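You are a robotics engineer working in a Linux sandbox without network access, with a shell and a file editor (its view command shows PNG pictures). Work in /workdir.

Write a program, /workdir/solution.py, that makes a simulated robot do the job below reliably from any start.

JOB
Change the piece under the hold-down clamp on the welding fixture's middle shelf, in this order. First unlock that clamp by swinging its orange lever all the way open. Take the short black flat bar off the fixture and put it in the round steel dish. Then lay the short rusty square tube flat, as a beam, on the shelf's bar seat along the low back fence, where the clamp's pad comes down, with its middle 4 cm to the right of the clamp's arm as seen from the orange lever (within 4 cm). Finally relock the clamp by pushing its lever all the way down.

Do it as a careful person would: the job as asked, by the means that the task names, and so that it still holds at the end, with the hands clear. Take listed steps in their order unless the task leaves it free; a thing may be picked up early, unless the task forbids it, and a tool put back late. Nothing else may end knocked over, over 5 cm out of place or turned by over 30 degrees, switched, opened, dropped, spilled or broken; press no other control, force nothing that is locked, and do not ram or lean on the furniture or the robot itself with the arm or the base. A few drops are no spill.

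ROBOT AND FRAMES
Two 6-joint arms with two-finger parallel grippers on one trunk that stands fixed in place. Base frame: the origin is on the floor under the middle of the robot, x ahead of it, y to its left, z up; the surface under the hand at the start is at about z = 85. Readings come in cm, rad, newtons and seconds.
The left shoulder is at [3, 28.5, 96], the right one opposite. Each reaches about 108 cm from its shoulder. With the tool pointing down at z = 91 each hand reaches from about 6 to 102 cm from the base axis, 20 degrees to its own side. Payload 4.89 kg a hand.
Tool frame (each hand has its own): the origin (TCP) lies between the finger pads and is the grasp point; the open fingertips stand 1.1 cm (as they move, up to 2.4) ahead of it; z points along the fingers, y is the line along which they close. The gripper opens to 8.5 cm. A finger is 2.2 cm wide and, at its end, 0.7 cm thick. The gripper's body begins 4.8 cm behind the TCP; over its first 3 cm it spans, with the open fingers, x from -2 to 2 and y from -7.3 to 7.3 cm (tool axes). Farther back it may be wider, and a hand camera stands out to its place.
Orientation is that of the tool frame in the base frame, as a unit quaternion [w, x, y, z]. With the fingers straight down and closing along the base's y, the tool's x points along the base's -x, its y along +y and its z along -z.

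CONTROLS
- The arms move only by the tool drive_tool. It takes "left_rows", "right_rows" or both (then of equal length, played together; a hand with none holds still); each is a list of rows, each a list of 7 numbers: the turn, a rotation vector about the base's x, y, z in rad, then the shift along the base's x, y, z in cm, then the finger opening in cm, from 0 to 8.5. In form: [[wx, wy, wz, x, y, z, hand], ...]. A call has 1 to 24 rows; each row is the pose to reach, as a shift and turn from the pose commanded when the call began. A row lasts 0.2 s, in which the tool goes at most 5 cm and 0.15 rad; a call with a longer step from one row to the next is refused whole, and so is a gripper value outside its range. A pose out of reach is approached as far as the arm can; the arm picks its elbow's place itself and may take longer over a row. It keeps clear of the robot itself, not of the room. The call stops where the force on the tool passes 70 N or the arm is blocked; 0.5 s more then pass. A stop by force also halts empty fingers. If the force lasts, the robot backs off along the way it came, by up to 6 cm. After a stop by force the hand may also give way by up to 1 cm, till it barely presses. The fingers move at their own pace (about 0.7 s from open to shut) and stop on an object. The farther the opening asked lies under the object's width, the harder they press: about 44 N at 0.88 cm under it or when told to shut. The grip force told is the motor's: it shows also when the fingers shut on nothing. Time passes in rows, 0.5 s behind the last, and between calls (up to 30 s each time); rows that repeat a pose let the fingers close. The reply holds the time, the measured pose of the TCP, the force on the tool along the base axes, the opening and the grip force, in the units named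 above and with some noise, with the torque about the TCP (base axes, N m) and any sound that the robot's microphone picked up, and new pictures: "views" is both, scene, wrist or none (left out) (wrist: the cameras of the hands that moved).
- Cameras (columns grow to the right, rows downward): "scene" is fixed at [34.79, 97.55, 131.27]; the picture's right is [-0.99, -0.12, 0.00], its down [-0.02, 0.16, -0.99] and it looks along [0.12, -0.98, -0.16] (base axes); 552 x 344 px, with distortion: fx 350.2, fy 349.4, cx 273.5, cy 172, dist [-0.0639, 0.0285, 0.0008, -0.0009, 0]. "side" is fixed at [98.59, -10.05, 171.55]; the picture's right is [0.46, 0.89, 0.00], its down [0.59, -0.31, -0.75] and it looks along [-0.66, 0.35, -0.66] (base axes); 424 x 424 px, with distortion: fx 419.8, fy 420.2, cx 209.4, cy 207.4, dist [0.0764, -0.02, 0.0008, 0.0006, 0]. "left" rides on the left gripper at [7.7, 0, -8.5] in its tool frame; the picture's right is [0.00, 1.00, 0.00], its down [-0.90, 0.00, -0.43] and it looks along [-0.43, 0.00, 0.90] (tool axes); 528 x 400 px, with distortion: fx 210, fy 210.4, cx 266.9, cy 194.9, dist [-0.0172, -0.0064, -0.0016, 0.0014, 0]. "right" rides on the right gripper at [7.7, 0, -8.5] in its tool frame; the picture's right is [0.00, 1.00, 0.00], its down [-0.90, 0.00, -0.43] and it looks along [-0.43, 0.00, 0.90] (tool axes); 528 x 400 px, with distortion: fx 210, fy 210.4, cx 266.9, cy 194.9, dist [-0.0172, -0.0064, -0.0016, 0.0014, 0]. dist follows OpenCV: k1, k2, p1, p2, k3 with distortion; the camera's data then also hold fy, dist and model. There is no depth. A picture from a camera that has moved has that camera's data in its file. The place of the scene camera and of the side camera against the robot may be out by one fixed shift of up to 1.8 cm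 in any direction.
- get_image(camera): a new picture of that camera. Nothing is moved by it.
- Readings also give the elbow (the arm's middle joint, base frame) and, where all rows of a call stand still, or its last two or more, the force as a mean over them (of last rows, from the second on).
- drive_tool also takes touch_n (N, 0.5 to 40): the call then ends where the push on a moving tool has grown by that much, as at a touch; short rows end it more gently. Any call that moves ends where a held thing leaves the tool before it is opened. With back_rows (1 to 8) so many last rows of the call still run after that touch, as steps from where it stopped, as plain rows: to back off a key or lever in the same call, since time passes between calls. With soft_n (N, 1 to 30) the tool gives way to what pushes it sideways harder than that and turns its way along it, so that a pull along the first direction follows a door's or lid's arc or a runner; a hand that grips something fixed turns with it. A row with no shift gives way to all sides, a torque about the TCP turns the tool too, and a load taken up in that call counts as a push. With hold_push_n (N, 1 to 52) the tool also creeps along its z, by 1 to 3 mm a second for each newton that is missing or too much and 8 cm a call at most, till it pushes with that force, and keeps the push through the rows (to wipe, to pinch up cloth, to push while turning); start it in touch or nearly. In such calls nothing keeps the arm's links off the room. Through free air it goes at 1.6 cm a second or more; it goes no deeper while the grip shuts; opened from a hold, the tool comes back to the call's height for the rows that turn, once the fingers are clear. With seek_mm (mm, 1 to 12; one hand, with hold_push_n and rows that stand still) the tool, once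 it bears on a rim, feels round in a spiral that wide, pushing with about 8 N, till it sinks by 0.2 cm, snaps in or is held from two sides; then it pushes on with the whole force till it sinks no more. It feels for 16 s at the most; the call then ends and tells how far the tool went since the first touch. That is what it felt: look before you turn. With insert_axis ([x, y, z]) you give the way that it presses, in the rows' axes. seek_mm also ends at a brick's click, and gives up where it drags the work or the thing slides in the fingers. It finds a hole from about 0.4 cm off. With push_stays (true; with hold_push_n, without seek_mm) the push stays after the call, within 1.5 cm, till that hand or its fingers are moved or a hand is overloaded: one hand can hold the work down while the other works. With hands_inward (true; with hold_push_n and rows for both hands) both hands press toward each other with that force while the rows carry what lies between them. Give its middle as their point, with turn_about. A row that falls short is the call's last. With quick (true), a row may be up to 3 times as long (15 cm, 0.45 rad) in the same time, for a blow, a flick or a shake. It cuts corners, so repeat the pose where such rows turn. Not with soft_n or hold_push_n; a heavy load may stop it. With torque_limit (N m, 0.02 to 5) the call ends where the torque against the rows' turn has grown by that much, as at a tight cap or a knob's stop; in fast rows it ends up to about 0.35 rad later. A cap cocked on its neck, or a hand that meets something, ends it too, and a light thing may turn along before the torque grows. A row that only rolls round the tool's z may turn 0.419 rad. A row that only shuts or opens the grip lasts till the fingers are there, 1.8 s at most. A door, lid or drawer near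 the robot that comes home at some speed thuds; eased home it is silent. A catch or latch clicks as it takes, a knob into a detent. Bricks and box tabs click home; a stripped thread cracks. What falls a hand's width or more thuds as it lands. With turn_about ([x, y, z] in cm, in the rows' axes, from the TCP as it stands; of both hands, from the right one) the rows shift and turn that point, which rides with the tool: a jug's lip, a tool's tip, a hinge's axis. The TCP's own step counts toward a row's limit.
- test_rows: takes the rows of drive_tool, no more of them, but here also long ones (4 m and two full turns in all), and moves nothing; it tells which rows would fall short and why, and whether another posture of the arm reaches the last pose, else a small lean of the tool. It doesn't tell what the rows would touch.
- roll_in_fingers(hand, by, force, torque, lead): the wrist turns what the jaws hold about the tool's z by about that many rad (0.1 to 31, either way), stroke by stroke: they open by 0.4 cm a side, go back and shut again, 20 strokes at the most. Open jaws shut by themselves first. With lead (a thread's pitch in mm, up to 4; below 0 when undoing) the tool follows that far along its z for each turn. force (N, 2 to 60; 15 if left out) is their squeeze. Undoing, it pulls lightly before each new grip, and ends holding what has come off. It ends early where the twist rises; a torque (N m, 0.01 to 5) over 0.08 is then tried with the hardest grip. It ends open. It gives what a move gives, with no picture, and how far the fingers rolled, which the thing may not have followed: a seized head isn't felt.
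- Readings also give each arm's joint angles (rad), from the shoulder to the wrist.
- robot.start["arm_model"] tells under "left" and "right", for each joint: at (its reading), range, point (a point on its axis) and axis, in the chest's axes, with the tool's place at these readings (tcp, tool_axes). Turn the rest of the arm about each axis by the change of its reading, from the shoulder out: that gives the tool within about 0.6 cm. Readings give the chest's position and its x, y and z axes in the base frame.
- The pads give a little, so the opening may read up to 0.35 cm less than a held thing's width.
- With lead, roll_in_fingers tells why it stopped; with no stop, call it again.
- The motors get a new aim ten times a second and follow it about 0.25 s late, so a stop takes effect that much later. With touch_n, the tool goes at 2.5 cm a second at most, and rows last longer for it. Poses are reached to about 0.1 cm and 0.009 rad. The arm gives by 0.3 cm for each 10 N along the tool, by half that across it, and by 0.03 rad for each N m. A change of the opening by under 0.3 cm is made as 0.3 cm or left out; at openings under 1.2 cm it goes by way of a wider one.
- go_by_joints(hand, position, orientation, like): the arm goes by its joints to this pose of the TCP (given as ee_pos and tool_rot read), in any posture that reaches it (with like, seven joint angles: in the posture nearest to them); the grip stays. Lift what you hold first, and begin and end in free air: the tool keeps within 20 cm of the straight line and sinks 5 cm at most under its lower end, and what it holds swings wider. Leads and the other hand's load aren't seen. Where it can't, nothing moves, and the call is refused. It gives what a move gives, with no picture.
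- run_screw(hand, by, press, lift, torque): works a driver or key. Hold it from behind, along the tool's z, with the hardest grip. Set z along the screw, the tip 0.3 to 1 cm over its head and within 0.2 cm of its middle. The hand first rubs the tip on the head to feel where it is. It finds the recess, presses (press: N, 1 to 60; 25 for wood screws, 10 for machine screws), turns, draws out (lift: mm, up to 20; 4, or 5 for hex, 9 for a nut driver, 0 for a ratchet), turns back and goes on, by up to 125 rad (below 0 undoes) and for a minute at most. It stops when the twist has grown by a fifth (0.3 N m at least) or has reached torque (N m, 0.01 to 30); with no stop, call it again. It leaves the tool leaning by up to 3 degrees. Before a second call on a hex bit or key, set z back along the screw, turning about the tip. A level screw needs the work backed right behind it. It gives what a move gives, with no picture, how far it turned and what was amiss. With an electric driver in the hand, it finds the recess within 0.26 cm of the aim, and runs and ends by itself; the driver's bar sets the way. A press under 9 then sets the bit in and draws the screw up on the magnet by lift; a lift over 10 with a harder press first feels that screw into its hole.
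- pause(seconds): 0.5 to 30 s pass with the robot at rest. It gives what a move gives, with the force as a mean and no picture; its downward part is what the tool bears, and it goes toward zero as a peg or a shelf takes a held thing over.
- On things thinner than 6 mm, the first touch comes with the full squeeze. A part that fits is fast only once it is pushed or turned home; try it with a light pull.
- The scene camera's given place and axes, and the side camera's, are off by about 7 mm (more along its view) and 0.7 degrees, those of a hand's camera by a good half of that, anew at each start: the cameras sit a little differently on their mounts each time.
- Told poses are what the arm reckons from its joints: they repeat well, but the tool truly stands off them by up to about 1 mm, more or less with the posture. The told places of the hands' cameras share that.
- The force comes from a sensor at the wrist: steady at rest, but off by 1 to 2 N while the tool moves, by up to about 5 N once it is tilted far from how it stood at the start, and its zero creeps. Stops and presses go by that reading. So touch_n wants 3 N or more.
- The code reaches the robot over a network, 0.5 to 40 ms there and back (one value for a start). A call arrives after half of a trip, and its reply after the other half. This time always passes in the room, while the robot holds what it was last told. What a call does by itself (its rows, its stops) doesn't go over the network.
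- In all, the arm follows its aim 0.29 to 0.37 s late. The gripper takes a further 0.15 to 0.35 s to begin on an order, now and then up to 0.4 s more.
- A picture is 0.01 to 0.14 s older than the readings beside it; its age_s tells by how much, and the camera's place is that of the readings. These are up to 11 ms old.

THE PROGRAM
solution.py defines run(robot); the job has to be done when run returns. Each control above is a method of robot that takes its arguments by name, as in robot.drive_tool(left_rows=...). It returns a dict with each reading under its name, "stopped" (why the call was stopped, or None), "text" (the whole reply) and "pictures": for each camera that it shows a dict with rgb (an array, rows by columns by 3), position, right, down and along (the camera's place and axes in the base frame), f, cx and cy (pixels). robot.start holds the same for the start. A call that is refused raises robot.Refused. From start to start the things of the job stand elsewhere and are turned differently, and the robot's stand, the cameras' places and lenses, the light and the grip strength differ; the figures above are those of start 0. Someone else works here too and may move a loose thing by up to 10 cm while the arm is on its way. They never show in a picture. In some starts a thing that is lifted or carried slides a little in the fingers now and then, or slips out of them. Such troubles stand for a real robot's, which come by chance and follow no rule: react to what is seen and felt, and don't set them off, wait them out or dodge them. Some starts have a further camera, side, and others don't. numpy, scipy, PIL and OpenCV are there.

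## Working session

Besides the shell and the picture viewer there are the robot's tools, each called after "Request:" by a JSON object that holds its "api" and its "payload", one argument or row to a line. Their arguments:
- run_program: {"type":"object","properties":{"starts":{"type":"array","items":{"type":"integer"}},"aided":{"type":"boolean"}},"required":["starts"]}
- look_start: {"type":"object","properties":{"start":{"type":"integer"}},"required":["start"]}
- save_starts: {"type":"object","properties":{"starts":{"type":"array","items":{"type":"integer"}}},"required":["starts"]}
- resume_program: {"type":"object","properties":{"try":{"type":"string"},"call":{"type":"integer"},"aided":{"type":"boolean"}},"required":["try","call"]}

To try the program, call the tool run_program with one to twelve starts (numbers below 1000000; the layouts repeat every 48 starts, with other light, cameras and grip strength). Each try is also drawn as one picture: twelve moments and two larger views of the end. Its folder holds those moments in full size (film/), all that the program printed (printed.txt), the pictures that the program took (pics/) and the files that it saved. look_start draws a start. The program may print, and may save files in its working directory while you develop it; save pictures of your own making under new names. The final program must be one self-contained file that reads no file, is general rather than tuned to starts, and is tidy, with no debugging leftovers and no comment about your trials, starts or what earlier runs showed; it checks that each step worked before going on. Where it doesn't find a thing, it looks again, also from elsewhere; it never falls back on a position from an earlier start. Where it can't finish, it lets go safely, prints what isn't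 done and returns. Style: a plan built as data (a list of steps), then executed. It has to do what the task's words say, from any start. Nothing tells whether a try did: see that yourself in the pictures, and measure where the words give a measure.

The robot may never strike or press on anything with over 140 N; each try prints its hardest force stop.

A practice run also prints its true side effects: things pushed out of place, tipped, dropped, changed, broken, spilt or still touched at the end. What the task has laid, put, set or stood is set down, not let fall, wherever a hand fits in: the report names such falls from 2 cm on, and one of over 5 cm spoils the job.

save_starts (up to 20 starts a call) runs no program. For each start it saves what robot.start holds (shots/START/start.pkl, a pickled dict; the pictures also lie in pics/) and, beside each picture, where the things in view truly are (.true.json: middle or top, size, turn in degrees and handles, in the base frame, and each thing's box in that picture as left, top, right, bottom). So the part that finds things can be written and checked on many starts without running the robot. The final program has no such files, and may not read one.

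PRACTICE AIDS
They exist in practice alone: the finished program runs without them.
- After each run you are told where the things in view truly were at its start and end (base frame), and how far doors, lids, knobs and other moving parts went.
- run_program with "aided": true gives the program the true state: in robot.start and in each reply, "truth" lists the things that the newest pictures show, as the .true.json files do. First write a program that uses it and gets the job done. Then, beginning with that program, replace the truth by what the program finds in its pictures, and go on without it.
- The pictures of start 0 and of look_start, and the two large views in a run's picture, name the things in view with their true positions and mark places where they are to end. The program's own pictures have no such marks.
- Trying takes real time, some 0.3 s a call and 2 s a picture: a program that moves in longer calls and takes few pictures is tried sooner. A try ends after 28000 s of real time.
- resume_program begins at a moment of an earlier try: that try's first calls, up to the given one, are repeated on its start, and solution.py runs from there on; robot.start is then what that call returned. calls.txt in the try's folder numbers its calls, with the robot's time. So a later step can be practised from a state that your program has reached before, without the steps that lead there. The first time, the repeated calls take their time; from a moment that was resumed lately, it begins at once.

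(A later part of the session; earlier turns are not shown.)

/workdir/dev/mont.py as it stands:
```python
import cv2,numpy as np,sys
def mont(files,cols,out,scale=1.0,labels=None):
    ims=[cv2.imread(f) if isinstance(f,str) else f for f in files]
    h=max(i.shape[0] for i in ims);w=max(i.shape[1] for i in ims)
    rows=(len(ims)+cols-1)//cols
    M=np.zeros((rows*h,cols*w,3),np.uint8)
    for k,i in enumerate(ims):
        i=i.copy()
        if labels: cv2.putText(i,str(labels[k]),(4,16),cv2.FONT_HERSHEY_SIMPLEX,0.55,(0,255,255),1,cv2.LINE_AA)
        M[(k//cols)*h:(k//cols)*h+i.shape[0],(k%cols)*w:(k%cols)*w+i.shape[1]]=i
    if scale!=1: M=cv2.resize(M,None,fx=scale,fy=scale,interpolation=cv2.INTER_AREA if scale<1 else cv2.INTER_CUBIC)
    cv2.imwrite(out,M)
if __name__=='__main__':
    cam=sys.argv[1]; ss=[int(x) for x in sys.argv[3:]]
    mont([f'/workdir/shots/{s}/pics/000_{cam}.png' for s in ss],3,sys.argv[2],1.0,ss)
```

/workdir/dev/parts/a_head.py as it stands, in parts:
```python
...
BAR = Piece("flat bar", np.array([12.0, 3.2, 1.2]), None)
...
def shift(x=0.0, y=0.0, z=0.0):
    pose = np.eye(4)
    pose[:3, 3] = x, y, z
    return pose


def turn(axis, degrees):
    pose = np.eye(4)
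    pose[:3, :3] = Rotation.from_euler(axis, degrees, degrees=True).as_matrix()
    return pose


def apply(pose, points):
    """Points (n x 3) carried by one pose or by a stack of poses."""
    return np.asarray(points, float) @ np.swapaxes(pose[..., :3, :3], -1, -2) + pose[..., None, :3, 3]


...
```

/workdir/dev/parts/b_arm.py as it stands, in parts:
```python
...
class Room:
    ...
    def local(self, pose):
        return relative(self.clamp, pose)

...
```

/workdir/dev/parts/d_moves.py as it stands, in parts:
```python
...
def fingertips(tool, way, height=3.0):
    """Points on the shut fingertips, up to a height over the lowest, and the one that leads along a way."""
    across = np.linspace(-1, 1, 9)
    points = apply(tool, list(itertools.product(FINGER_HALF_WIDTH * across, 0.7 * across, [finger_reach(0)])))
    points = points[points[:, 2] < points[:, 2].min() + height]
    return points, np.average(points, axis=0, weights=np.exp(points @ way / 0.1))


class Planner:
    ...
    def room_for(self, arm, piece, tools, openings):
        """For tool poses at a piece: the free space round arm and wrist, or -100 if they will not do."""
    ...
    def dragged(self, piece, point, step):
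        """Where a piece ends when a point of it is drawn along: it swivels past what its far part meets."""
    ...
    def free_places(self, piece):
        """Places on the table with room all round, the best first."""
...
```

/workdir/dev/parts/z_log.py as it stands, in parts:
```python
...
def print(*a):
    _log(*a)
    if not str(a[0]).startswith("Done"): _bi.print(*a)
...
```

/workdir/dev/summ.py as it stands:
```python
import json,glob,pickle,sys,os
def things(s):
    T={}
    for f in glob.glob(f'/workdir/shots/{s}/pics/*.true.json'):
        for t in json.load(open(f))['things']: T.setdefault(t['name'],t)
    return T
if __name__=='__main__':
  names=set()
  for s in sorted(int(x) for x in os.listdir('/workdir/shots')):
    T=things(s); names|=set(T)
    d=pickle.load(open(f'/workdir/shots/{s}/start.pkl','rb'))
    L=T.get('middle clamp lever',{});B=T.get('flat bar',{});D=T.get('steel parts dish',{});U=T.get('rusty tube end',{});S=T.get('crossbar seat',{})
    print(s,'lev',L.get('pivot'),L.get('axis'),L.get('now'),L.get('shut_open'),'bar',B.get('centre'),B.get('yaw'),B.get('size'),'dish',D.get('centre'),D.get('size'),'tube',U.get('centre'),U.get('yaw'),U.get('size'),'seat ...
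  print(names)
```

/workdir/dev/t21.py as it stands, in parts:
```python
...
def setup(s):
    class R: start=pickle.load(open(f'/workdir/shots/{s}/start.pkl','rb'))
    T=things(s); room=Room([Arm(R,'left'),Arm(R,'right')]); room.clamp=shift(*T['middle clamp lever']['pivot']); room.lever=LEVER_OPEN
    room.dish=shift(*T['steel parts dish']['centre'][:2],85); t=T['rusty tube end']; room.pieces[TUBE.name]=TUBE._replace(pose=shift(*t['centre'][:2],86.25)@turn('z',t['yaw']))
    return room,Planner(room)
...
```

```bash
cd /workdir && cat dev/parts/d_moves.py dev/parts/e_eyes.py
```

```text
# ------------------------------------------------------------------ choosing how to move a piece

Hold = namedtuple("Hold", "cost grip width")        # grip: the tool's pose in the piece's frame
Move = namedtuple("Move", "cost arm hold spot")     # spot: the piece's pose at the end
Push = namedtuple("Push", "arm way")                # way: above, behind the piece, pushed, backed off, above
Drag = namedtuple("Drag", "arm way")                # way: above, on the piece, dragged, above

BODY_SPACE = 0.7                        # least space left round all of the arm but the fingers
TAKING_GAP, LEAVING_GAP = 2.2, 1.0      # how much wider than a piece the fingers open round it
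SHELF_HAVEN = (8.5, -6.3, SHELF_TOP)    # the place on the shelf where a piece is easiest to take
PUSH_RUN_UP, PUSH_SLACK = 2.0, 0.4      # a push begins so far off a piece, and moves it so much too little


def make_hold(piece, end, roll, along, lean):
    """A grip along cm from the middle, leaning in over that end, the tips short of the far face."""
    width, depth = piece.size[1:] if roll % 180 == 0 else piece.size[:0:-1]
    angle, short = np.radians(lean), 1.3 if depth > 3 else 0.2
    rise = finger_reach(width) * np.cos(angle) + FINGER_HALF_WIDTH * abs(np.sin(angle)) + short - depth / 2
    grip = turn("z", end) @ turn("x", roll) @ shift(-along, 0, rise) @ turn("y", -lean) @ DOWN
    return Hold(0.6 * abs(along) + abs(lean) * (0.3 if depth < 2 else 0.08), grip, width)


def holds(piece):
    """The grips that will carry a piece, the firmest first; one on a bar's faces may lean far."""
    found, flat = [], piece.size[1] > piece.size[2]
    for end, roll, along in itertools.product((0, 180), (0, 90, 180, 270), (0, 1.5, 2.5, 3, 3.5, 4, 4.5, 5, -3, -4.5)):
        leans = (0, 10, 23, 27, -10, -20, -35) + ((32, 38, 45, 55) if flat and roll % 180 and along > 3 else ())
        found += [make_hold(piece, end, roll, along, lean) for lean in leans]
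    return sorted(found, key=lambda hold: hold.cost)


def ways_to_lie(piece, place, yaws, lean=50):
    """Spots (cost, pose) for a piece on a place; a bar may be left leaning on a long edge, to tip flat."""
    width, height = piece.size[1:]
    poses = [(0.0, shift(z=height / 2))]
    if width > height:
        poses += [(1.0, shift(y=-side * width / 2) @ turn("x", side * lean) @ shift(0, side * width / 2, height / 2))
                  for side in (-1, 1)]
    return [(cost, place @ turn("z", yaw) @ pose @ turn("x", roll))
            for cost, pose in poses for yaw in yaws for roll in range(0, 360, 180 if width > height else 90)]


def fingertips(tool, way, height=3.0):
    """Points on the shut fingertips, up to a height over the lowest, and the one that leads along a way."""
    across = np.linspace(-1, 1, 9)
    points = apply(tool, list(itertools.product(FINGER_HALF_WIDTH * across, 0.7 * across, [finger_reach(0)])))
    points = points[points[:, 2] < points[:, 2].min() + height]
    return points, np.average(points, axis=0, weights=np.exp(points @ way / 0.1))


class Planner:
    """Finds an arm, a grip and a place for the next move of a piece."""

    def __init__(self, room):
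        self.room = room
        self.random = np.random.default_rng(0)
        self.doubt = 0.0        # grows with each failure, so that the same move is not tried for ever

    def whim(self, count=None):
        return self.random.uniform(0, self.doubt, count)

    @staticmethod
    def hold_of(load):
        """The grip in which a piece is held."""
        return Hold(0.0, np.linalg.inv(load.pose), np.abs(load.pose[1, :3]) @ load.size)

    def way_in(self, tool, loaded):
        """Tool poses from free air to the pose in which a piece is taken or left."""
        if not self.room.on_shelf(tool):
            near = shift(z=2.7) @ tool if loaded else tool @ shift(z=-2.7)
            return [shift(z=6.3) @ near, near, tool]
        if tool[2, 2] > -0.5:
            steps = [(-6.5, -4.5, 2.5, 0), (-0.7, -1, 2, 0)] if loaded else [(-5.5, -3, 0, 0)]
        else:
            steps = [(-3.5, -6, 2.2, 10), (-0.7, -1, 2, 2)] if loaded else [(-0.5, -0.5, 6, 7), (0, 0, 1.5, 0)]
        local = self.room.local(tool)
        return [self.room.clamp @ shift(*local[:3, 3] + (x, y, z)) @ turn("y", -tilt) @ shift(*-local[:3, 3]) @ local
                for x, y, z, tilt in steps] + [tool]

    def room_for(self, arm, piece, tools, openings):
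        """For tool poses at a piece: the free space round arm and wrist, or -100 if they will not do."""
        free = self.room.free_at(arm, tools, opening=max(openings), fingers=False, skip=piece.name)
        free[free < BODY_SPACE] = -100
        for opening in openings:
            left = np.flatnonzero(free > 0)
            free[left[self.room.free_at(arm, tools[left], opening=opening, skip=piece.name) < 0.03]] = -100
        return free

    def can_enter(self, arm, piece, hold, tool, opening):
        """Whether the hand can come and go there, both empty and with the piece."""
        load = piece._replace(pose=np.linalg.inv(hold.grip))
        for loaded, width, carried in ((False, opening, None), (True, hold.width, load)):
            way = self.way_in(tool, loaded)
            if (self.room.free_along(arm, way, opening=width, skip=piece.name) < 0
                    or self.room.free_along(arm, way, opening=width, skip=piece.name, fingers=False) < BODY_SPACE
                    or self.room.free_at(arm, way[:1], opening=width, load=carried, skip=piece.name)[0] < BODY_SPACE):
                return False
        return True

    def best_spot(self, arm, piece, hold, spots, start):
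        """The cheapest of the spots (cost, pose) to leave a piece on that is held so, or None."""
        costs, poses = np.array([cost for cost, _ in spots]), np.array([pose for _, pose in spots])
        tools = poses @ hold.grip
        free = self.room_for(arm, piece, tools, (hold.width, hold.width + LEAVING_GAP))
        way = np.linalg.norm((arm.linkage.stances(tools) - arm.linkage.stances(start[None])) * STANCE_WEIGHTS, axis=1)
        costs = costs + 0.02 * way + 0.5 * np.maximum(4 - free, 0) + self.whim(len(costs))
        for index in sorted(np.flatnonzero(free > 0), key=costs.__getitem__)[:6]:
            if self.can_enter(arm, piece, hold, tools[index], hold.width + LEAVING_GAP):
                return Move(costs[index], arm, hold, poses[index])
        return None

    def best_move(self, piece, spots):
        """The cheapest way to carry a piece to one of the spots, or None."""
        best, choices = None, holds(piece)
        tools = np.array([piece.pose @ hold.grip for hold in choices])
        for arm, extra in zip(self.room.arms, (0.0, 3.0)):
            for width in {hold.width for hold in choices}:
                fitting = np.flatnonzero([hold.width == width for hold in choices] & (tools[:, 2, 2] < 0.1))
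                free = self.room_for(arm, piece, tools[fitting], (width, width + TAKING_GAP))
                for index, space in zip(fitting[free > 0], free[free > 0]):
                    hold = choices[index]
                    cost = extra + hold.cost + 0.5 * max(4 - space, 0) + self.whim()
                    if best is not None and cost >= best.cost:
                        continue
                    move = self.best_spot(arm, piece, hold, spots, tools[index])
                    if (move is not None and (best is None or cost + move.cost < best.cost)
                            and self.can_enter(arm, piece, hold, tools[index], width + TAKING_GAP)):
                        best = move._replace(cost=cost + move.cost)
        return best

    def best_push(self, piece, distance):
        """A way for the shut fingers to push a piece by its end, that far to the left; or None."""
        onward = piece.pose[:3, 0] * np.sign(piece.pose[1, 0] * distance)
        end = piece.pose[:3, 3] - onward * piece.size[0] / 2
        low = corners(piece)[:, 2].min()
        frame = (shift(*end[:2], low + 0.75 * (end[2] - low))
                 @ turn("z", np.degrees(np.arctan2(onward[1], onward[0]))))
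        stages = [(-PUSH_RUN_UP, 6), (-PUSH_RUN_UP, 0), (abs(distance), 0),
                  (abs(distance) - 1.2, 0), (abs(distance) - 1.2, 6)]
        costs, ways = [], []
        for yaw, dip, roll in itertools.product(range(-80, 81, 10), range(0, 76, 15), (0, 90, 180, 270)):
            tool = turn("z", yaw) @ turn("y", 90 + dip) @ turn("z", roll)
            points, lead = fingertips(tool, (1, 0, 0), 1.25 * (end[2] - low))
            tool = shift(-points[:, 0].max(), -lead[1], -points[:, 2].min()) @ tool
            ways.append([frame @ shift(x) @ tool @ shift(z=-back) for x, back in stages])
            costs.append(0.01 * abs(yaw) + 1.2 * (lead[2] - points[:, 2].min()))
        best = self.best_stroke(piece, np.array(ways), costs)
        return best and Push(*best)

    def best_stroke(self, piece, ways, costs):
        """The arm, and the cheapest of some ways for its shut fingers at a piece that is free; or None."""
        ranked = []
        for arm, extra in zip(self.room.arms, (0.0, 10.0)):
            free = np.min([self.room_for(arm, piece, tools, [0.0]) for tools in ways.swapaxes(0, 1)], axis=0)
            ranked += [(extra + costs[index] - min(free[index], 3) + self.whim(), index, arm)
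                       for index in np.flatnonzero(free > 0)]
        for _, index, arm in sorted(ranked, key=lambda entry: entry[0]):
            if self.room.free_along(arm, list(ways[index]), opening=0.0, skip=piece.name) > 0.1:
                return arm, ways[index]
        return None

    def dragged(self, piece, point, step):
        """Where a piece ends when a point of it is drawn along: it swivels past what its far part meets."""
        room, pose = self.room, piece.pose
        low = apply(np.linalg.inv(room.clamp), corners(piece))[:, 2].min()
        boxes = [box for box in room.boxes() if box[5] > low + 0.3 and box[5] != PLATE_TOP]
        others, balls = room.loose_balls(skip=piece.name), piece_balls(piece._replace(pose=np.eye(4)))
        swivels = np.array([turn("z", angle) for angle in (0, -4, 4, -8, 8)])

        def space(poses):
            points = apply(poses, balls[:, :3])
            return (np.minimum(room.fixture_distance(points, boxes), ball_distance(points, others) - 0.5)
                    - balls[:, 3]).min(axis=-1)

        least, count = min(space(pose), 0) - 0.15, int(np.ceil(np.linalg.norm(step)))
        for index in range(count):
            poses = shift(*point + step * (index + 1) / count) @ swivels @ shift(*-point - step * index / count) @ pose
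            free = space(poses) > least
            if not free.any():
                break
            pose = poses[free.argmax()]
        return pose

    def best_drag(self, piece):
        """A way for the shut fingers to bear on a piece's top and drag it into the open; or None."""
        room, choices = self.room, []
        havens = [room.clamp @ shift(*SHELF_HAVEN)] if room.on_shelf(piece.pose) else self.free_places(piece)

        def way_left(pose):
            return min(((haven - pose)[:3, 3] * (1, 1, 0) for haven in havens), key=np.linalg.norm)

        way, top = way_left(piece.pose), np.abs(piece.pose[2, 1:3]) @ piece.size[1:] / 2
        for along, angle in itertools.product((0, -2.5, 2.5, -4.8, 4.8), range(-80, 81, 20)):
            point = apply(piece.pose, [(along, 0, 0)])[0] + (0, 0, top)
            share = min(np.cos(np.radians(angle / 1.5)), 8 / (np.linalg.norm(way) + 0.1))
            step = turn("z", angle)[:3, :3] @ way * share
            gain = np.linalg.norm(way) - np.linalg.norm(way_left(self.dragged(piece, point, step)))
            if gain > 0.5:
                choices.append((3 * self.whim() - gain - 0.15 * (point - piece.pose[:3, 3]) @ step / 8, point, step))
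        costs, tools = [], []
        for yaw, dip, roll in itertools.product(range(-90, 91, 30), (15, 30, 45, 65, 90), (0, 90, 180, 270)):
            tool = turn("z", yaw) @ turn("y", 90 + dip) @ turn("z", roll)
            points, lead = fingertips(tool, (0, 0, -1))
            tools.append(shift(-lead[0], -lead[1], -points[:, 2].min()) @ tool)
            costs.append(0.003 * abs(yaw) + 0.01 * (90 - dip))
        for _, point, step in sorted(choices, key=lambda choice: choice[0]):
            on = shift(*point) @ np.array(tools)
            above = shift(z=1.5) @ on @ shift(z=-3)
            ways = np.stack([above, on, shift(*step) @ on, shift(*step) @ above], axis=1)
            best = self.best_stroke(piece, ways, costs)
            if best:
                return Drag(*best)
        return None

    def best_relay(self, piece, goal_spots):
        """A move to a place on the table from which the piece can go on to its goal, or None."""
        spots = self.table_spots(piece)
        for _ in range(10):
            move = self.best_move(piece, spots) if spots else None
            if move is None:
                return None
            flat = shift(*move.spot[:3, 3]) @ turn("z", heading(move.spot))
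            if self.best_move(piece._replace(pose=resting(piece, flat, TABLE_Z)), goal_spots):
                return move
            spots = [(cost, pose) for cost, pose in spots
                     if gap(pose, move.spot)[0] > 2 or abs(pose[:3, 0] @ move.spot[:3, 0]) < 0.9]
        return None

    def dish_spots(self, piece):
        return ways_to_lie(piece, self.room.dish @ shift(z=DISH_SEAT_Z), range(0, 360, 15), lean=58)

    def seat(self, piece, offset=TUBE_OFFSET):
        """The piece's pose on the seat, that far along the fence from the clamp's arm."""
        width, height = piece.size[1:]
        return self.room.clamp @ shift(FENCE_FACE - 0.17 - width / 2, offset, SHELF_TOP + height / 2) @ turn("z", 90)

    def seat_spots(self, piece):
        """On the seat; or, for a hand that cannot get over it, short of it, to be pushed on."""
        places = [(0.0, self.seat(piece)), (6.0, self.seat(piece, TUBE_OFFSET - 2.2))]
        return [(cost, pose) for cost, place in places
                for _, pose in ways_to_lie(piece, place @ shift(z=-piece.size[2] / 2), (0, 180))]

    def free_places(self, piece):
        """Places on the table with room all round, the best first."""
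        others, found = self.room.loose_balls(skip=piece.name), []
        for x, y in itertools.product((-19, -14), range(-36, 25, 6)):
            place = self.room.clamp @ shift(x, y, TABLE_TOP)
            space = ball_distance(place[None, :3, 3], others)[0]
            if space > 10:
                found.append((0.3 * max(13 - space, 0) + 0.03 * abs(y + 12) + 0.1 * abs(x + 19), place))
        return [place for _, place in sorted(found, key=lambda entry: entry[0])]

    def table_spots(self, piece):
        return [(0.12 * rank + cost, pose) for rank, place in enumerate(self.free_places(piece)[:8])
                for cost, pose in ways_to_lie(piece, place, range(0, 360, 45))]


# ------------------------------------------------------------------ looking

CAMERA = np.array([7.7, 0.0, -8.5])             # the hand's camera in the tool frame
SIGHT = np.array([-0.26, 0.0, 0.966])           # its line of sight that passes clear of the fingers

# What to look at (in the clamp's frame), from how far, and the hand's tilt and roll for it.
TABLE_SIGHTS = [((-17, 2, TABLE_TOP), 42, 15, -45), ((-17, -14, TABLE_TOP), 42, 0, 0),
                ((-17, -32, TABLE_TOP), 42, 15, 45)]
SHELF_SIGHTS = [((4, -2, SHELF_TOP), 27, 30, 0), ((4, -2, SHELF_TOP), 27, 30, 90)]
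PLATE_SIGHTS = [((5, -13, TABLE_TOP), 36, 45, 0), ((5, 12, TABLE_TOP), 36, 45, 0)]
# Where to search for a lost piece, and the score from which a sighting is then followed up.
SEARCHES = [(TABLE_SIGHTS, 0.38), (SHELF_SIGHTS, 0.38), (PLATE_SIGHTS, 0.27)]


class Eyes:
    """Takes the cameras to where they can see, and keeps the room up to date."""

    def __init__(self, robot, room):
        self.robot, self.room = robot, room
        self.left, self.right = room.arms
        self.measured = False       # whether the fixture's place is known exactly

    def view(self, spot, distance, tilt=0, roll=0, lean=0, extent=3.0):
        """A picture of a spot in the clamp's frame, from as near to the wished-for side as can be."""
        room = self.room
        point = apply(room.clamp, [spot])[0]
        choices = np.array(list(itertools.product(
            (-15, 0, 15, 30, 45, 60), range(-135, 181, 45), (-40, -20, 0, 20, 40), (1.0, 1.25))))
        poses = np.tile(np.eye(4), (len(choices), 1, 1))
        poses[:, :3, :3] = (room.clamp[:3, :3] @ Rotation.from_euler(
            "YXZ", choices[:, [0, 2, 1]] * [-1, 1, 1], degrees=True).as_matrix() @ DOWN[:3, :3])
        cameras = point - distance * choices[:, 3:] * (poses[:, :3, :3] @ SIGHT)
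        poses[:, :3, 3] = cameras - poses[:, :3, :3] @ CAMERA
        costs = np.abs(choices - [tilt, roll, lean, 1.0]) @ [1.0, 0.4, 1.0, 80.0]
        shares = np.linspace(0.3, 1, 15)[:, None]
        sight = room.fixture_distance(point + shares * (cameras[:, None] - point))
        costs += 40 * np.maximum(extent * (1 - shares[:, 0]) + 0.5 - sight, 0).max(axis=1)
        ranked = []
        for arm, extra in ((self.left, 0), (self.right, 40)):
            free = room.free_at(arm, poses, opening=8.5, load=arm.load)
            ranked += [(costs[index] + extra, index, arm) for index in np.flatnonzero(free > room.MARGIN)]
        for _, index, arm in sorted(ranked, key=lambda entry: entry[0])[:4]:
            arm.opening = 8.5 if arm.load is None else arm.opening
            with suppress(NoWay):
                room.travel(arm, poses[index])
                return arm.look()
        raise NoWay("no camera can be taken to where it should look")

    def find_fixture(self):
        """Places the clamp roughly, calibrates the hands' cameras on the table, then measures the clamp."""
        room = self.room
        views = [arm.look() for arm in room.arms]
        fixed = [View(self.robot.get_image(camera=name)["pictures"][name])
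                 for name in self.robot.start["pictures"] if name not in ("left", "right")]
        room.clamp = spot_clamp(views + fixed)
        for tilt, y in ((25, 20), (25, 0), (10, 35), (45, 15)):
            if room.clamp is None:
                room.travel(self.left, shift(34, y, 142) @ turn("y", -tilt) @ DOWN)
                views.append(self.left.look())
                room.clamp = spot_clamp(views + fixed)
        if room.clamp is None:
            raise Trouble("the middle clamp's orange lever is nowhere to be seen")
        table = self.views(TABLE_SIGHTS)
        room.clamp = calibrate(views + table, room.clamp)
        shelf = self.views(SHELF_SIGHTS)
        clamp = fit_clamp(shelf, room.clamp)
        if clamp is None:
            raise Trouble("the shelf could not be measured")
        room.clamp = clamp
        room.dish = find_dish(table, room)
        for piece, pictures in ((TUBE, table), (BAR, shelf)):
            score, seen = find_piece(pictures, piece, room)
            self.note(piece, seen if score > FAINT else None)
        self.measured = True

    def views(self, sights):
        """Pictures from as many of the sights as can be reached."""
        views = []
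        for sight in sights:
            with suppress(NoWay):
                views.append(self.view(*sight))
        return views

    def note(self, piece, seen):
        if seen is None:
            self.room.pieces.pop(piece.name, None)
        else:
            self.room.pieces[piece.name] = seen
        return seen

    def close_view(self, pose, roll=0):
        spot = self.room.local(pose)[:3, 3]
        if spot[2] > SHELF_TOP - 3:
            return self.view(spot + (0, -1, 0), 24, tilt=15, roll=90 - roll)
        return self.view(spot, 27, roll=roll, extent=6.0)

    def confirm(self, piece, sure=True):
        """Looks closely at where a piece is thought to be; twice, unless it surely was there and still is."""
        room = self.room
        self.note(piece, piece)
        views = [self.close_view(piece.pose)]
        if room.in_dish(piece.pose):
            room.dish = find_dish(views, room)
        seen = find_piece(views, piece, room, reach=10)
        if seen.score < CLEAR or not sure or gap(seen.piece.pose, piece.pose)[0] > 2:
            piece = self.note(piece, seen.piece if seen.score > CLEAR else piece)
            views.append(self.close_view(piece.pose, roll=45))
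            seen = find_piece(views, piece, room, reach=6)
        return seen

    def search(self, piece):
        """Yields sightings of a piece from close by: where it was last seen, then wherever it seems to show."""
        room, leads = self.room, []
        if piece.name in room.pieces:
            yield self.confirm(room.pieces[piece.name])
        for sights, least in SEARCHES:
            leads += sightings(self.views(sights), piece, room)
            for _ in range(3):
                score, lead = likeliest(leads)
                if score > least:
                    yield self.confirm(lead, sure=False)
                    leads = [other for other in leads if gap(other.piece.pose, lead.pose)[0] > 5]

    def locate(self, piece):
        """The piece as it lies now: the first clear sighting of it, or else the best of the faint ones."""
        best = Sighting(FAINT, None)
        for seen in self.search(piece):
            best = likeliest([best, seen])
            if self.note(piece, best.piece) and best.score > CLEAR:
                break
        if best.piece is None:
            raise Trouble(f"the {piece.name} is nowhere to be seen")
        return best.piece

    def locate_dish(self):
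        room = self.room
        if room.dish is not None:
            room.dish = find_dish([self.close_view(room.dish)], room)
        if room.dish is None:
            room.dish = find_dish(self.views(TABLE_SIGHTS), room)
        if room.dish is None:
            raise Trouble("the dish is nowhere to be seen")

    def lever_angle(self):
        room = self.room
        for roll, lean in ((90, 20), (45, 0), (-45, -20)):
            room.lever = fit_lever([self.view((-5, 0, 1), 26, tilt=30, roll=roll, lean=lean)], room.clamp)
            if room.lever is not None:
                return room.lever
        raise Trouble("the lever's angle could not be seen")
```

```bash
cd /workdir && ls runs/024_start1001 runs/024_start1001/film && sed -n 84,100p runs/024_start1001/calls.txt | cut -c1-260; cat dev/sh2.py; cat dev/t28.py
```

```text
runs/024_start1001:
calls.txt
film
film.png
log.txt
pics
printed.txt
solution.py
view_001.pkl
view_002.pkl
view_007.pkl
view_009.pkl
view_011.pkl
view_013.pkl
view_015.pkl
view_017.pkl
view_028.pkl
view_030.pkl
view_032.pkl
view_041.pkl
view_044.pkl
view_055.pkl
view_057.pkl
view_060.pkl
view_062.pkl
view_064.pkl
view_066.pkl
view_068.pkl
view_070.pkl
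view_073.pkl
view_086.pkl
view_088.pkl
view_100.pkl
view_102.pkl
view_104.pkl
view_109.pkl
view_111.pkl
view_113.pkl
view_115.pkl
view_117.pkl
view_119.pkl
view_121.pkl
view_123.pkl
view_125.pkl
view_127.pkl
view_129.pkl
view_131.pkl
view_133.pkl
view_135.pkl
view_137.pkl
view_139.pkl
view_141.pkl
view_143.pkl
view_145.pkl
view_147.pkl
view_149.pkl
view_151.pkl

runs/024_start1001/film:
00_0s.png
01_13s.png
02_55s.png
03_72s.png
04_90s.png
05_122s.png
06_159s.png
07_212s.png
08_250s.png
09_317s.png
10_410s.png
11_472s.png
84 219.1 s drive_tool
85 222.1 s drive_tool
86 222.1 s get_image
87 224.6 s drive_tool
88 224.6 s get_image
89 226.1 s drive_tool
90 229.2 s drive_tool
91 231.0 s drive_tool
92 233.1 s drive_tool
93 234.3 s drive_tool
94 235.5 s drive_tool
95 237.6 s drive_tool
96 238.8 s drive_tool
97 242.1 s drive_tool
98 245.8 s drive_tool
99 250.5 s drive_tool
100 250.5 s get_image
import sys; sys.path.insert(0,'/workdir/dev')
from data import *
d='/workdir/runs/'+sys.argv[1]; V={r['call']:r for r in raw(d)}
sel=[min(V,key=lambda c:abs(c-int(x))) for x in sys.argv[2:]]
ims=[np.ascontiguousarray((255*(V[i]['pic']['rgb'][...,::-1]/255)**(1/1.4)).astype(np.uint8)) for i in sel]
mont(ims,min(2,len(ims)) if len(ims)<5 else 3,'/workdir/dev/m1.png',1.0,[f"{i} {V[i]['side']}" for i in sel])
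"""benchmark single views of pieces on the shelf (reach 10)"""
import sys; sys.path.insert(0,'/workdir/dev')
from data import *
from multiprocessing import Pool
N={'flat bar':'flat bar','square tube':'rusty tube end'}
def cases():
    f='/workdir/dev/shelf.pkl'
    if os.path.exists(f): return pickle.load(open(f,'rb'))
    G={}; load_code(G); out=[]
    for d in runs('01[789]')+runs('02'):
        V,c=prepared(G,d); seen={}
        for v in V[5:]:
            for n,tn in N.items():
                t=v.truth.get(tn)
                if not t or v.load: continue
                T=true_pose(G,t); dist=G['gap'](T,v.pose)[0]; P=G['BAR' if n=='flat bar' else 'TUBE']
                pix=v.project(G['corners'](P._replace(pose=T))); lever=v.truth.get('middle clamp lever',v.r['known'].get('middle clamp lever'))['now']
                if T[2,3]<100 or dist>36 or np.abs(v.project(T[:3,3])-[264,150]).max()>130 or v.sample(v.clear,pix[None]).mean()<.6: continue
                key=(n,lever>9,*np.round(T[:3,3]/2))
                seen[key]=seen.get(key,0)+1
                if seen[key]<=(2 if n=='flat bar' else 4): out.append((d,v.r,v.arm.mount,v.arm.table_tone,c,n,T,58. if lever>9 else 0.))
    pickle.dump(out,open(f,'wb')); return out
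def job(a):
    var,k=a; G={}; load_code(G); exec(var,G); out=[]
    for d,r,mount,tone,c,n,T,lever in C[k::2]:
        arm=FakeArm(r['side']); arm.pose=r['tool']; arm.width=r['opening']; arm.mount=mount; arm.table_tone=tone
        v=G['View'](r['pic'],arm); room=G['Room']([]); room.clamp=c; room.lever=lever
        P=G['BAR' if n=='flat bar' else 'TUBE']._replace(pose=T); F=[(s,p.pose) for s,p in G['sightings']([v],P,room,10)]
        E=[perr(G,p,r['truth'][N[n]]) for s,p in F]; ok=[np.abs(e[:2]).max()<.9 and abs(e[3])<7 for e in E]
        tr=sorted([(s,e) for (s,p),e,o in zip(F,E,ok) if o],key=lambda x:-x[0]); fa=sorted([(s,e) for (s,p),e,o in zip(F,E,ok) if not o],key=lambda x:-x[0])+[(0,np.zeros(4))]; far=[s for (s,p),e in zip(F,E) if abs(e[1])>2.5 or abs(e[3])>25]
        out.append((d[-7:],r['call'],n,tr[0][0] if tr else 0,fa[0][0],max(far,default=0),tr[0][1] if tr else np.full(4,np.nan),lever,fa[0][1]))
    return out
C=cases()
if __name__=='__main__':
  with Pool(2) as p:
    for var in sys.argv[1:]:
      RR=sum(p.map(job,[(open(var).read() if var.endswith('.py') else var,k) for k in (0,1)]),[]); print(var[:70])
      for key in sorted({(r[2],r[7]) for r in RR}):
        R=[r for r in RR if (r[2],r[7])==key]
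        t,f,far=(np.array([r[i] for r in R]) for i in (3,4,5)); E=np.array([r[6] for r in R])
        print(' ',key,len(R),'true',np.percentile(t,[0,15,50]),'far',np.percentile(far,[50,90,100]),'margin',np.percentile(t-f,[0,15,50]),'err90',np.nanpercentile(np.abs(E),90,axis=0),flush=True)
        print('     worst',[(r[0],r[1],round(float(r[3]),2),round(float(r[4]),2),r[8].round().astype(int).tolist()) for r in sorted(R,key=lambda r:r[3]-r[4])[:3]])
```

```bash
cd /workdir && export OMP_NUM_THREADS=1 OPENBLAS_NUM_THREADS=1 && python dev/sh2.py 024_start1001 44 57 73 88; grep -n -i "slip\|slid\|moved\|nudg" runs/024_start1001/printed.txt | head
```

```text
2:The flat bar slipped out of the left hand.
```

View /workdir/dev/m1.png

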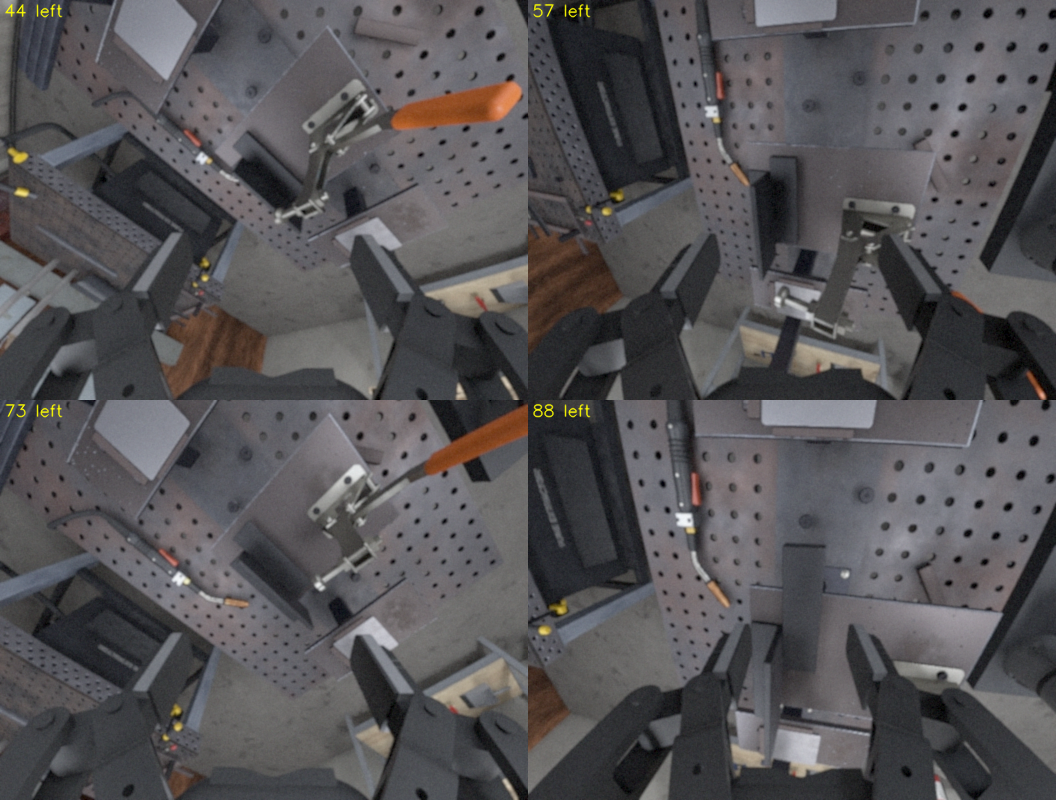

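```bash
cd /workdir && export OMP_NUM_THREADS=1 OPENBLAS_NUM_THREADS=1 && python dev/sh2.py 024_start1001 102 109; cat dev/t21.py; cat dev/data.py | head -80
```

```text
import sys,time; sys.path.insert(0,'/workdir/dev')
from data import *
from summ import things
G={}; load_code(G); globals().update(G)
def setup(s):
    class R: start=pickle.load(open(f'/workdir/shots/{s}/start.pkl','rb'))
    T=things(s); room=Room([Arm(R,'left'),Arm(R,'right')]); room.clamp=shift(*T['middle clamp lever']['pivot']); room.lever=LEVER_OPEN
    room.dish=shift(*T['steel parts dish']['centre'][:2],85); t=T['rusty tube end']; room.pieces[TUBE.name]=TUBE._replace(pose=shift(*t['centre'][:2],86.25)@turn('z',t['yaw']))
    return room,Planner(room)
if __name__=='__main__':
  for s,x,y,a in eval(sys.argv[1]):
    room,pl=setup(s); p=BAR._replace(pose=room.clamp@shift(x,y,-32.3)@turn('z',a)); room.pieces[p.name]=p
    t=time.time(); d=pl.best_drag(p)
    print(s,x,y,a,d and (d.arm.side,room.local(d.way[1]@shift(z=2.4))[:2,3],(d.way[2]-d.way[1])[:2,3]),round(time.time()-t,1))
import pickle,glob,sys,os,re,numpy as np,cv2
sys.path.insert(0,'/workdir/dev')
from mont import mont
np.set_printoptions(precision=2,suppress=True,linewidth=200)
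def load_code(G,vision=True):
    for p in ['a_head','b_arm','c_view']+(['c_vision'] if vision else [])+['d_moves']:
        f=f'/workdir/dev/parts/{p}.py'; exec(compile(open(f).read(),f,'exec'),G)
def runs(pat='0'):
    return [d for d in sorted(glob.glob(f'/workdir/runs/{pat}*')) if glob.glob(d+'/view_*.pkl')]
def raw(d): return [pickle.load(open(f,'rb')) for f in sorted(glob.glob(d+'/view_*.pkl'))]
class FakeArm:
    def __init__(s,side): s.side=side; s.mount=np.eye(4); s.table_tone=np.array([4.5,.06])
def views(G,d):
    arms={k:FakeArm(k) for k in ('left','right')}; out=[]
    for r in raw(d):
        a=arms[r['side']]; a.pose=r['tool']; a.width=r['opening']; a.load=r['load'] and G['Piece'](*r['load'])
        v=G['View'](r['pic'],a); v.r=r; v.truth=r['truth']; v.load=a.load; v.opening=a.width; out.append(v)
    return out
def bgr(v,gain=1.0): return np.ascontiguousarray((255*(v.rgb/255)**(1/gain))[...,::-1].astype(np.uint8))
def pivot(V):
    for v in V:
        if 'middle clamp lever' in v.r['known']: return np.array(v.r['known']['middle clamp lever']['pivot'])
def prepared(G,d):
    V=views(G,d); c=G['shift'](*pivot(V)); G['calibrate'](V[:5],c); return V,c
def true_pose(G,t): return G['shift'](*t['centre'])@G['turn']('z',t['yaw'])
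def draw_box(G,im,v,size,pose,col):
    C=v.project(G['corners'](G['Piece']('',size,pose)))
    for i in range(8):
        for j in (1,2,4):
            if not i&j: cv2.line(im,tuple((C[i]*16).astype(int)),tuple((C[i+j]*16).astype(int)),col,1,cv2.LINE_AA,4)
def perr(G,pose,t):
    T=true_pose(G,t); e=G['relative'](T,pose); return np.array([*e[:3,3],(G['heading'](e)+90)%180-90])
```

View /workdir/dev/m1.png

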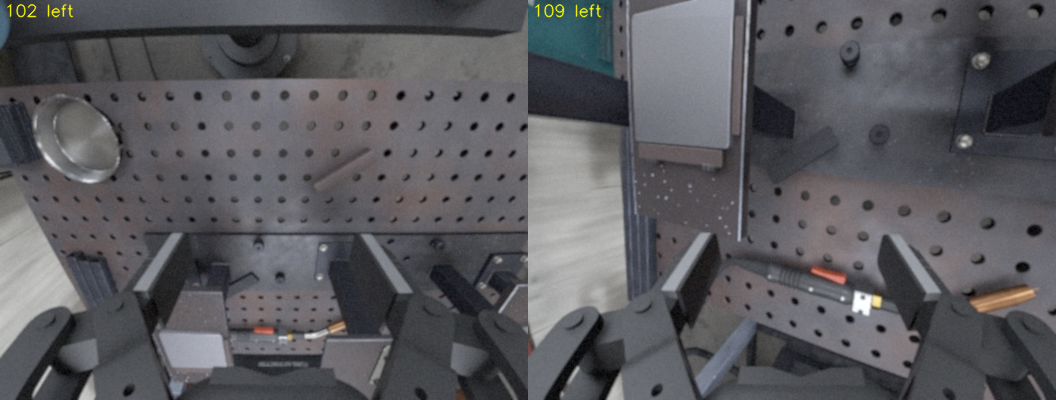

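View /workdir/runs/024_start1001/film/09_317s.png

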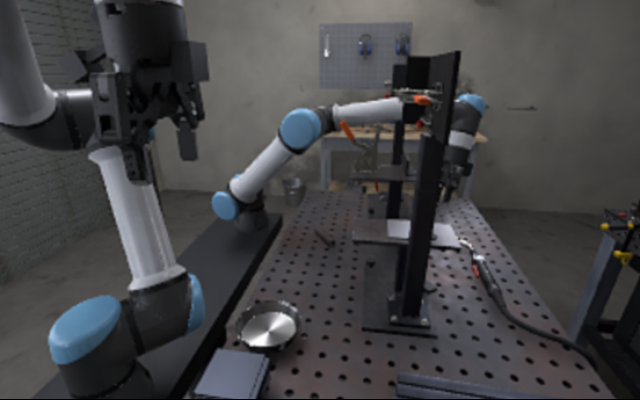

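```bash
cd /workdir && export OMP_NUM_THREADS=1 OPENBLAS_NUM_THREADS=1 && cat > dev/t29.py <<'E'
import sys; sys.path.insert(0,'/workdir/dev')
from t21 import *
room,pl=setup(41); p=BAR._replace(pose=room.clamp@shift(16.38,-22,-32.3)@turn('z',126)); room.pieces[p.name]=p
print(room.clamp[:3,3],[room.local(h)[:2,3] for h in pl.free_places(p)])
havens=pl.free_places(p)
def way_left(pose): return min(((haven - pose)[:3, 3] * (1, 1, 0) for haven in havens), key=np.linalg.norm)
way=way_left(p.pose); print(way)
costs, tools,par = [], [],[]
for yaw, dip, roll in itertools.product(range(-90, 91, 15), (15, 22,30, 45, 65, 90), (0, 90, 180, 270)):
    tool = turn("z", yaw) @ turn("y", 90 + dip) @ turn("z", roll)
    points, lead = fingertips(tool, (0, 0, -1))
    tools.append(shift(-lead[0], -lead[1], -points[:, 2].min()) @ tool); par.append((yaw,dip,roll))
for along in (0,2.5,4.8):
    point=apply(p.pose,[(along,0,0)])[0]+(0,0,.6)
    for arm in room.arms:
        fr=pl.room_for(arm,p,shift(*point)@np.array(tools),[0.])
        print(along,arm.side,[(par[i],round(fr[i],1)) for i in np.flatnonzero(fr>0)])
    for angle in range(-80,81,20):
        share = min(np.cos(np.radians(angle / 1.5)), 8 / (np.linalg.norm(way) + 0.1))
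        step = turn("z", angle)[:3, :3] @ way * share
        gain = np.linalg.norm(way) - np.linalg.norm(way_left(pl.dragged(p, point, step)))
        print('   ',angle,step[:2],round(gain,1))
E
python dev/t29.py
```

```text
[ 54.9  23.8 119.1] [array([-19., -18.]), array([-19., -24.]), array([-14., -18.]), array([-14., -24.]), array([-19.,  18.]), array([-19.,  24.]), array([-19., -30.]), array([-14.,  18.]), array([-14., -30.]), array([-14.,  24.])]
[-30.38  -2.    -0.  ]
0 left []
0 right []
    -80 [-1.9   7.74] 1.0
    -60 [-4.43  6.63] 4.4
    -40 [-6.43  4.71] 6.5
    -20 [-7.66  2.23] 1.9
    0 [-7.96 -0.52] 2.0
    20 [-7.3  -3.21] 0.9
    40 [-5.76 -5.52] 0.8
    60 [-3.52 -7.15] 0.9
    80 [-0.87 -7.93] 0.3
2.5 left [((-45, 30, 90), np.float64(0.7)), ((-45, 30, 180), np.float64(1.3)), ((-45, 30, 270), np.float64(0.7))]
2.5 right []
    -80 [-1.9   7.74] 0.9
    -60 [-4.43  6.63] 3.3
    -40 [-6.43  4.71] 6.2
    -20 [-7.66  2.23] 6.0
    0 [-7.96 -0.52] 2.0
    20 [-7.3  -3.21] 0.9
    40 [-5.76 -5.52] 0.8
    60 [-3.52 -7.15] 0.5
    80 [-0.87 -7.93] 0.2
4.8 left [((-45, 30, 90), np.float64(0.7)), ((-45, 30, 180), np.float64(1.3)), ((-45, 30, 270), np.float64(0.7))]
4.8 right []
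    -80 [-1.9   7.74] 1.3
    -60 [-4.43  6.63] 2.3
    -40 [-6.43  4.71] 6.2
    -20 [-7.66  2.23] 6.6
    0 [-7.96 -0.52] 2.0
    20 [-7.3  -3.21] 0.9
    40 [-5.76 -5.52] 1.0
    60 [-3.52 -7.15] 0.7
    80 [-0.87 -7.93] -0.4
```

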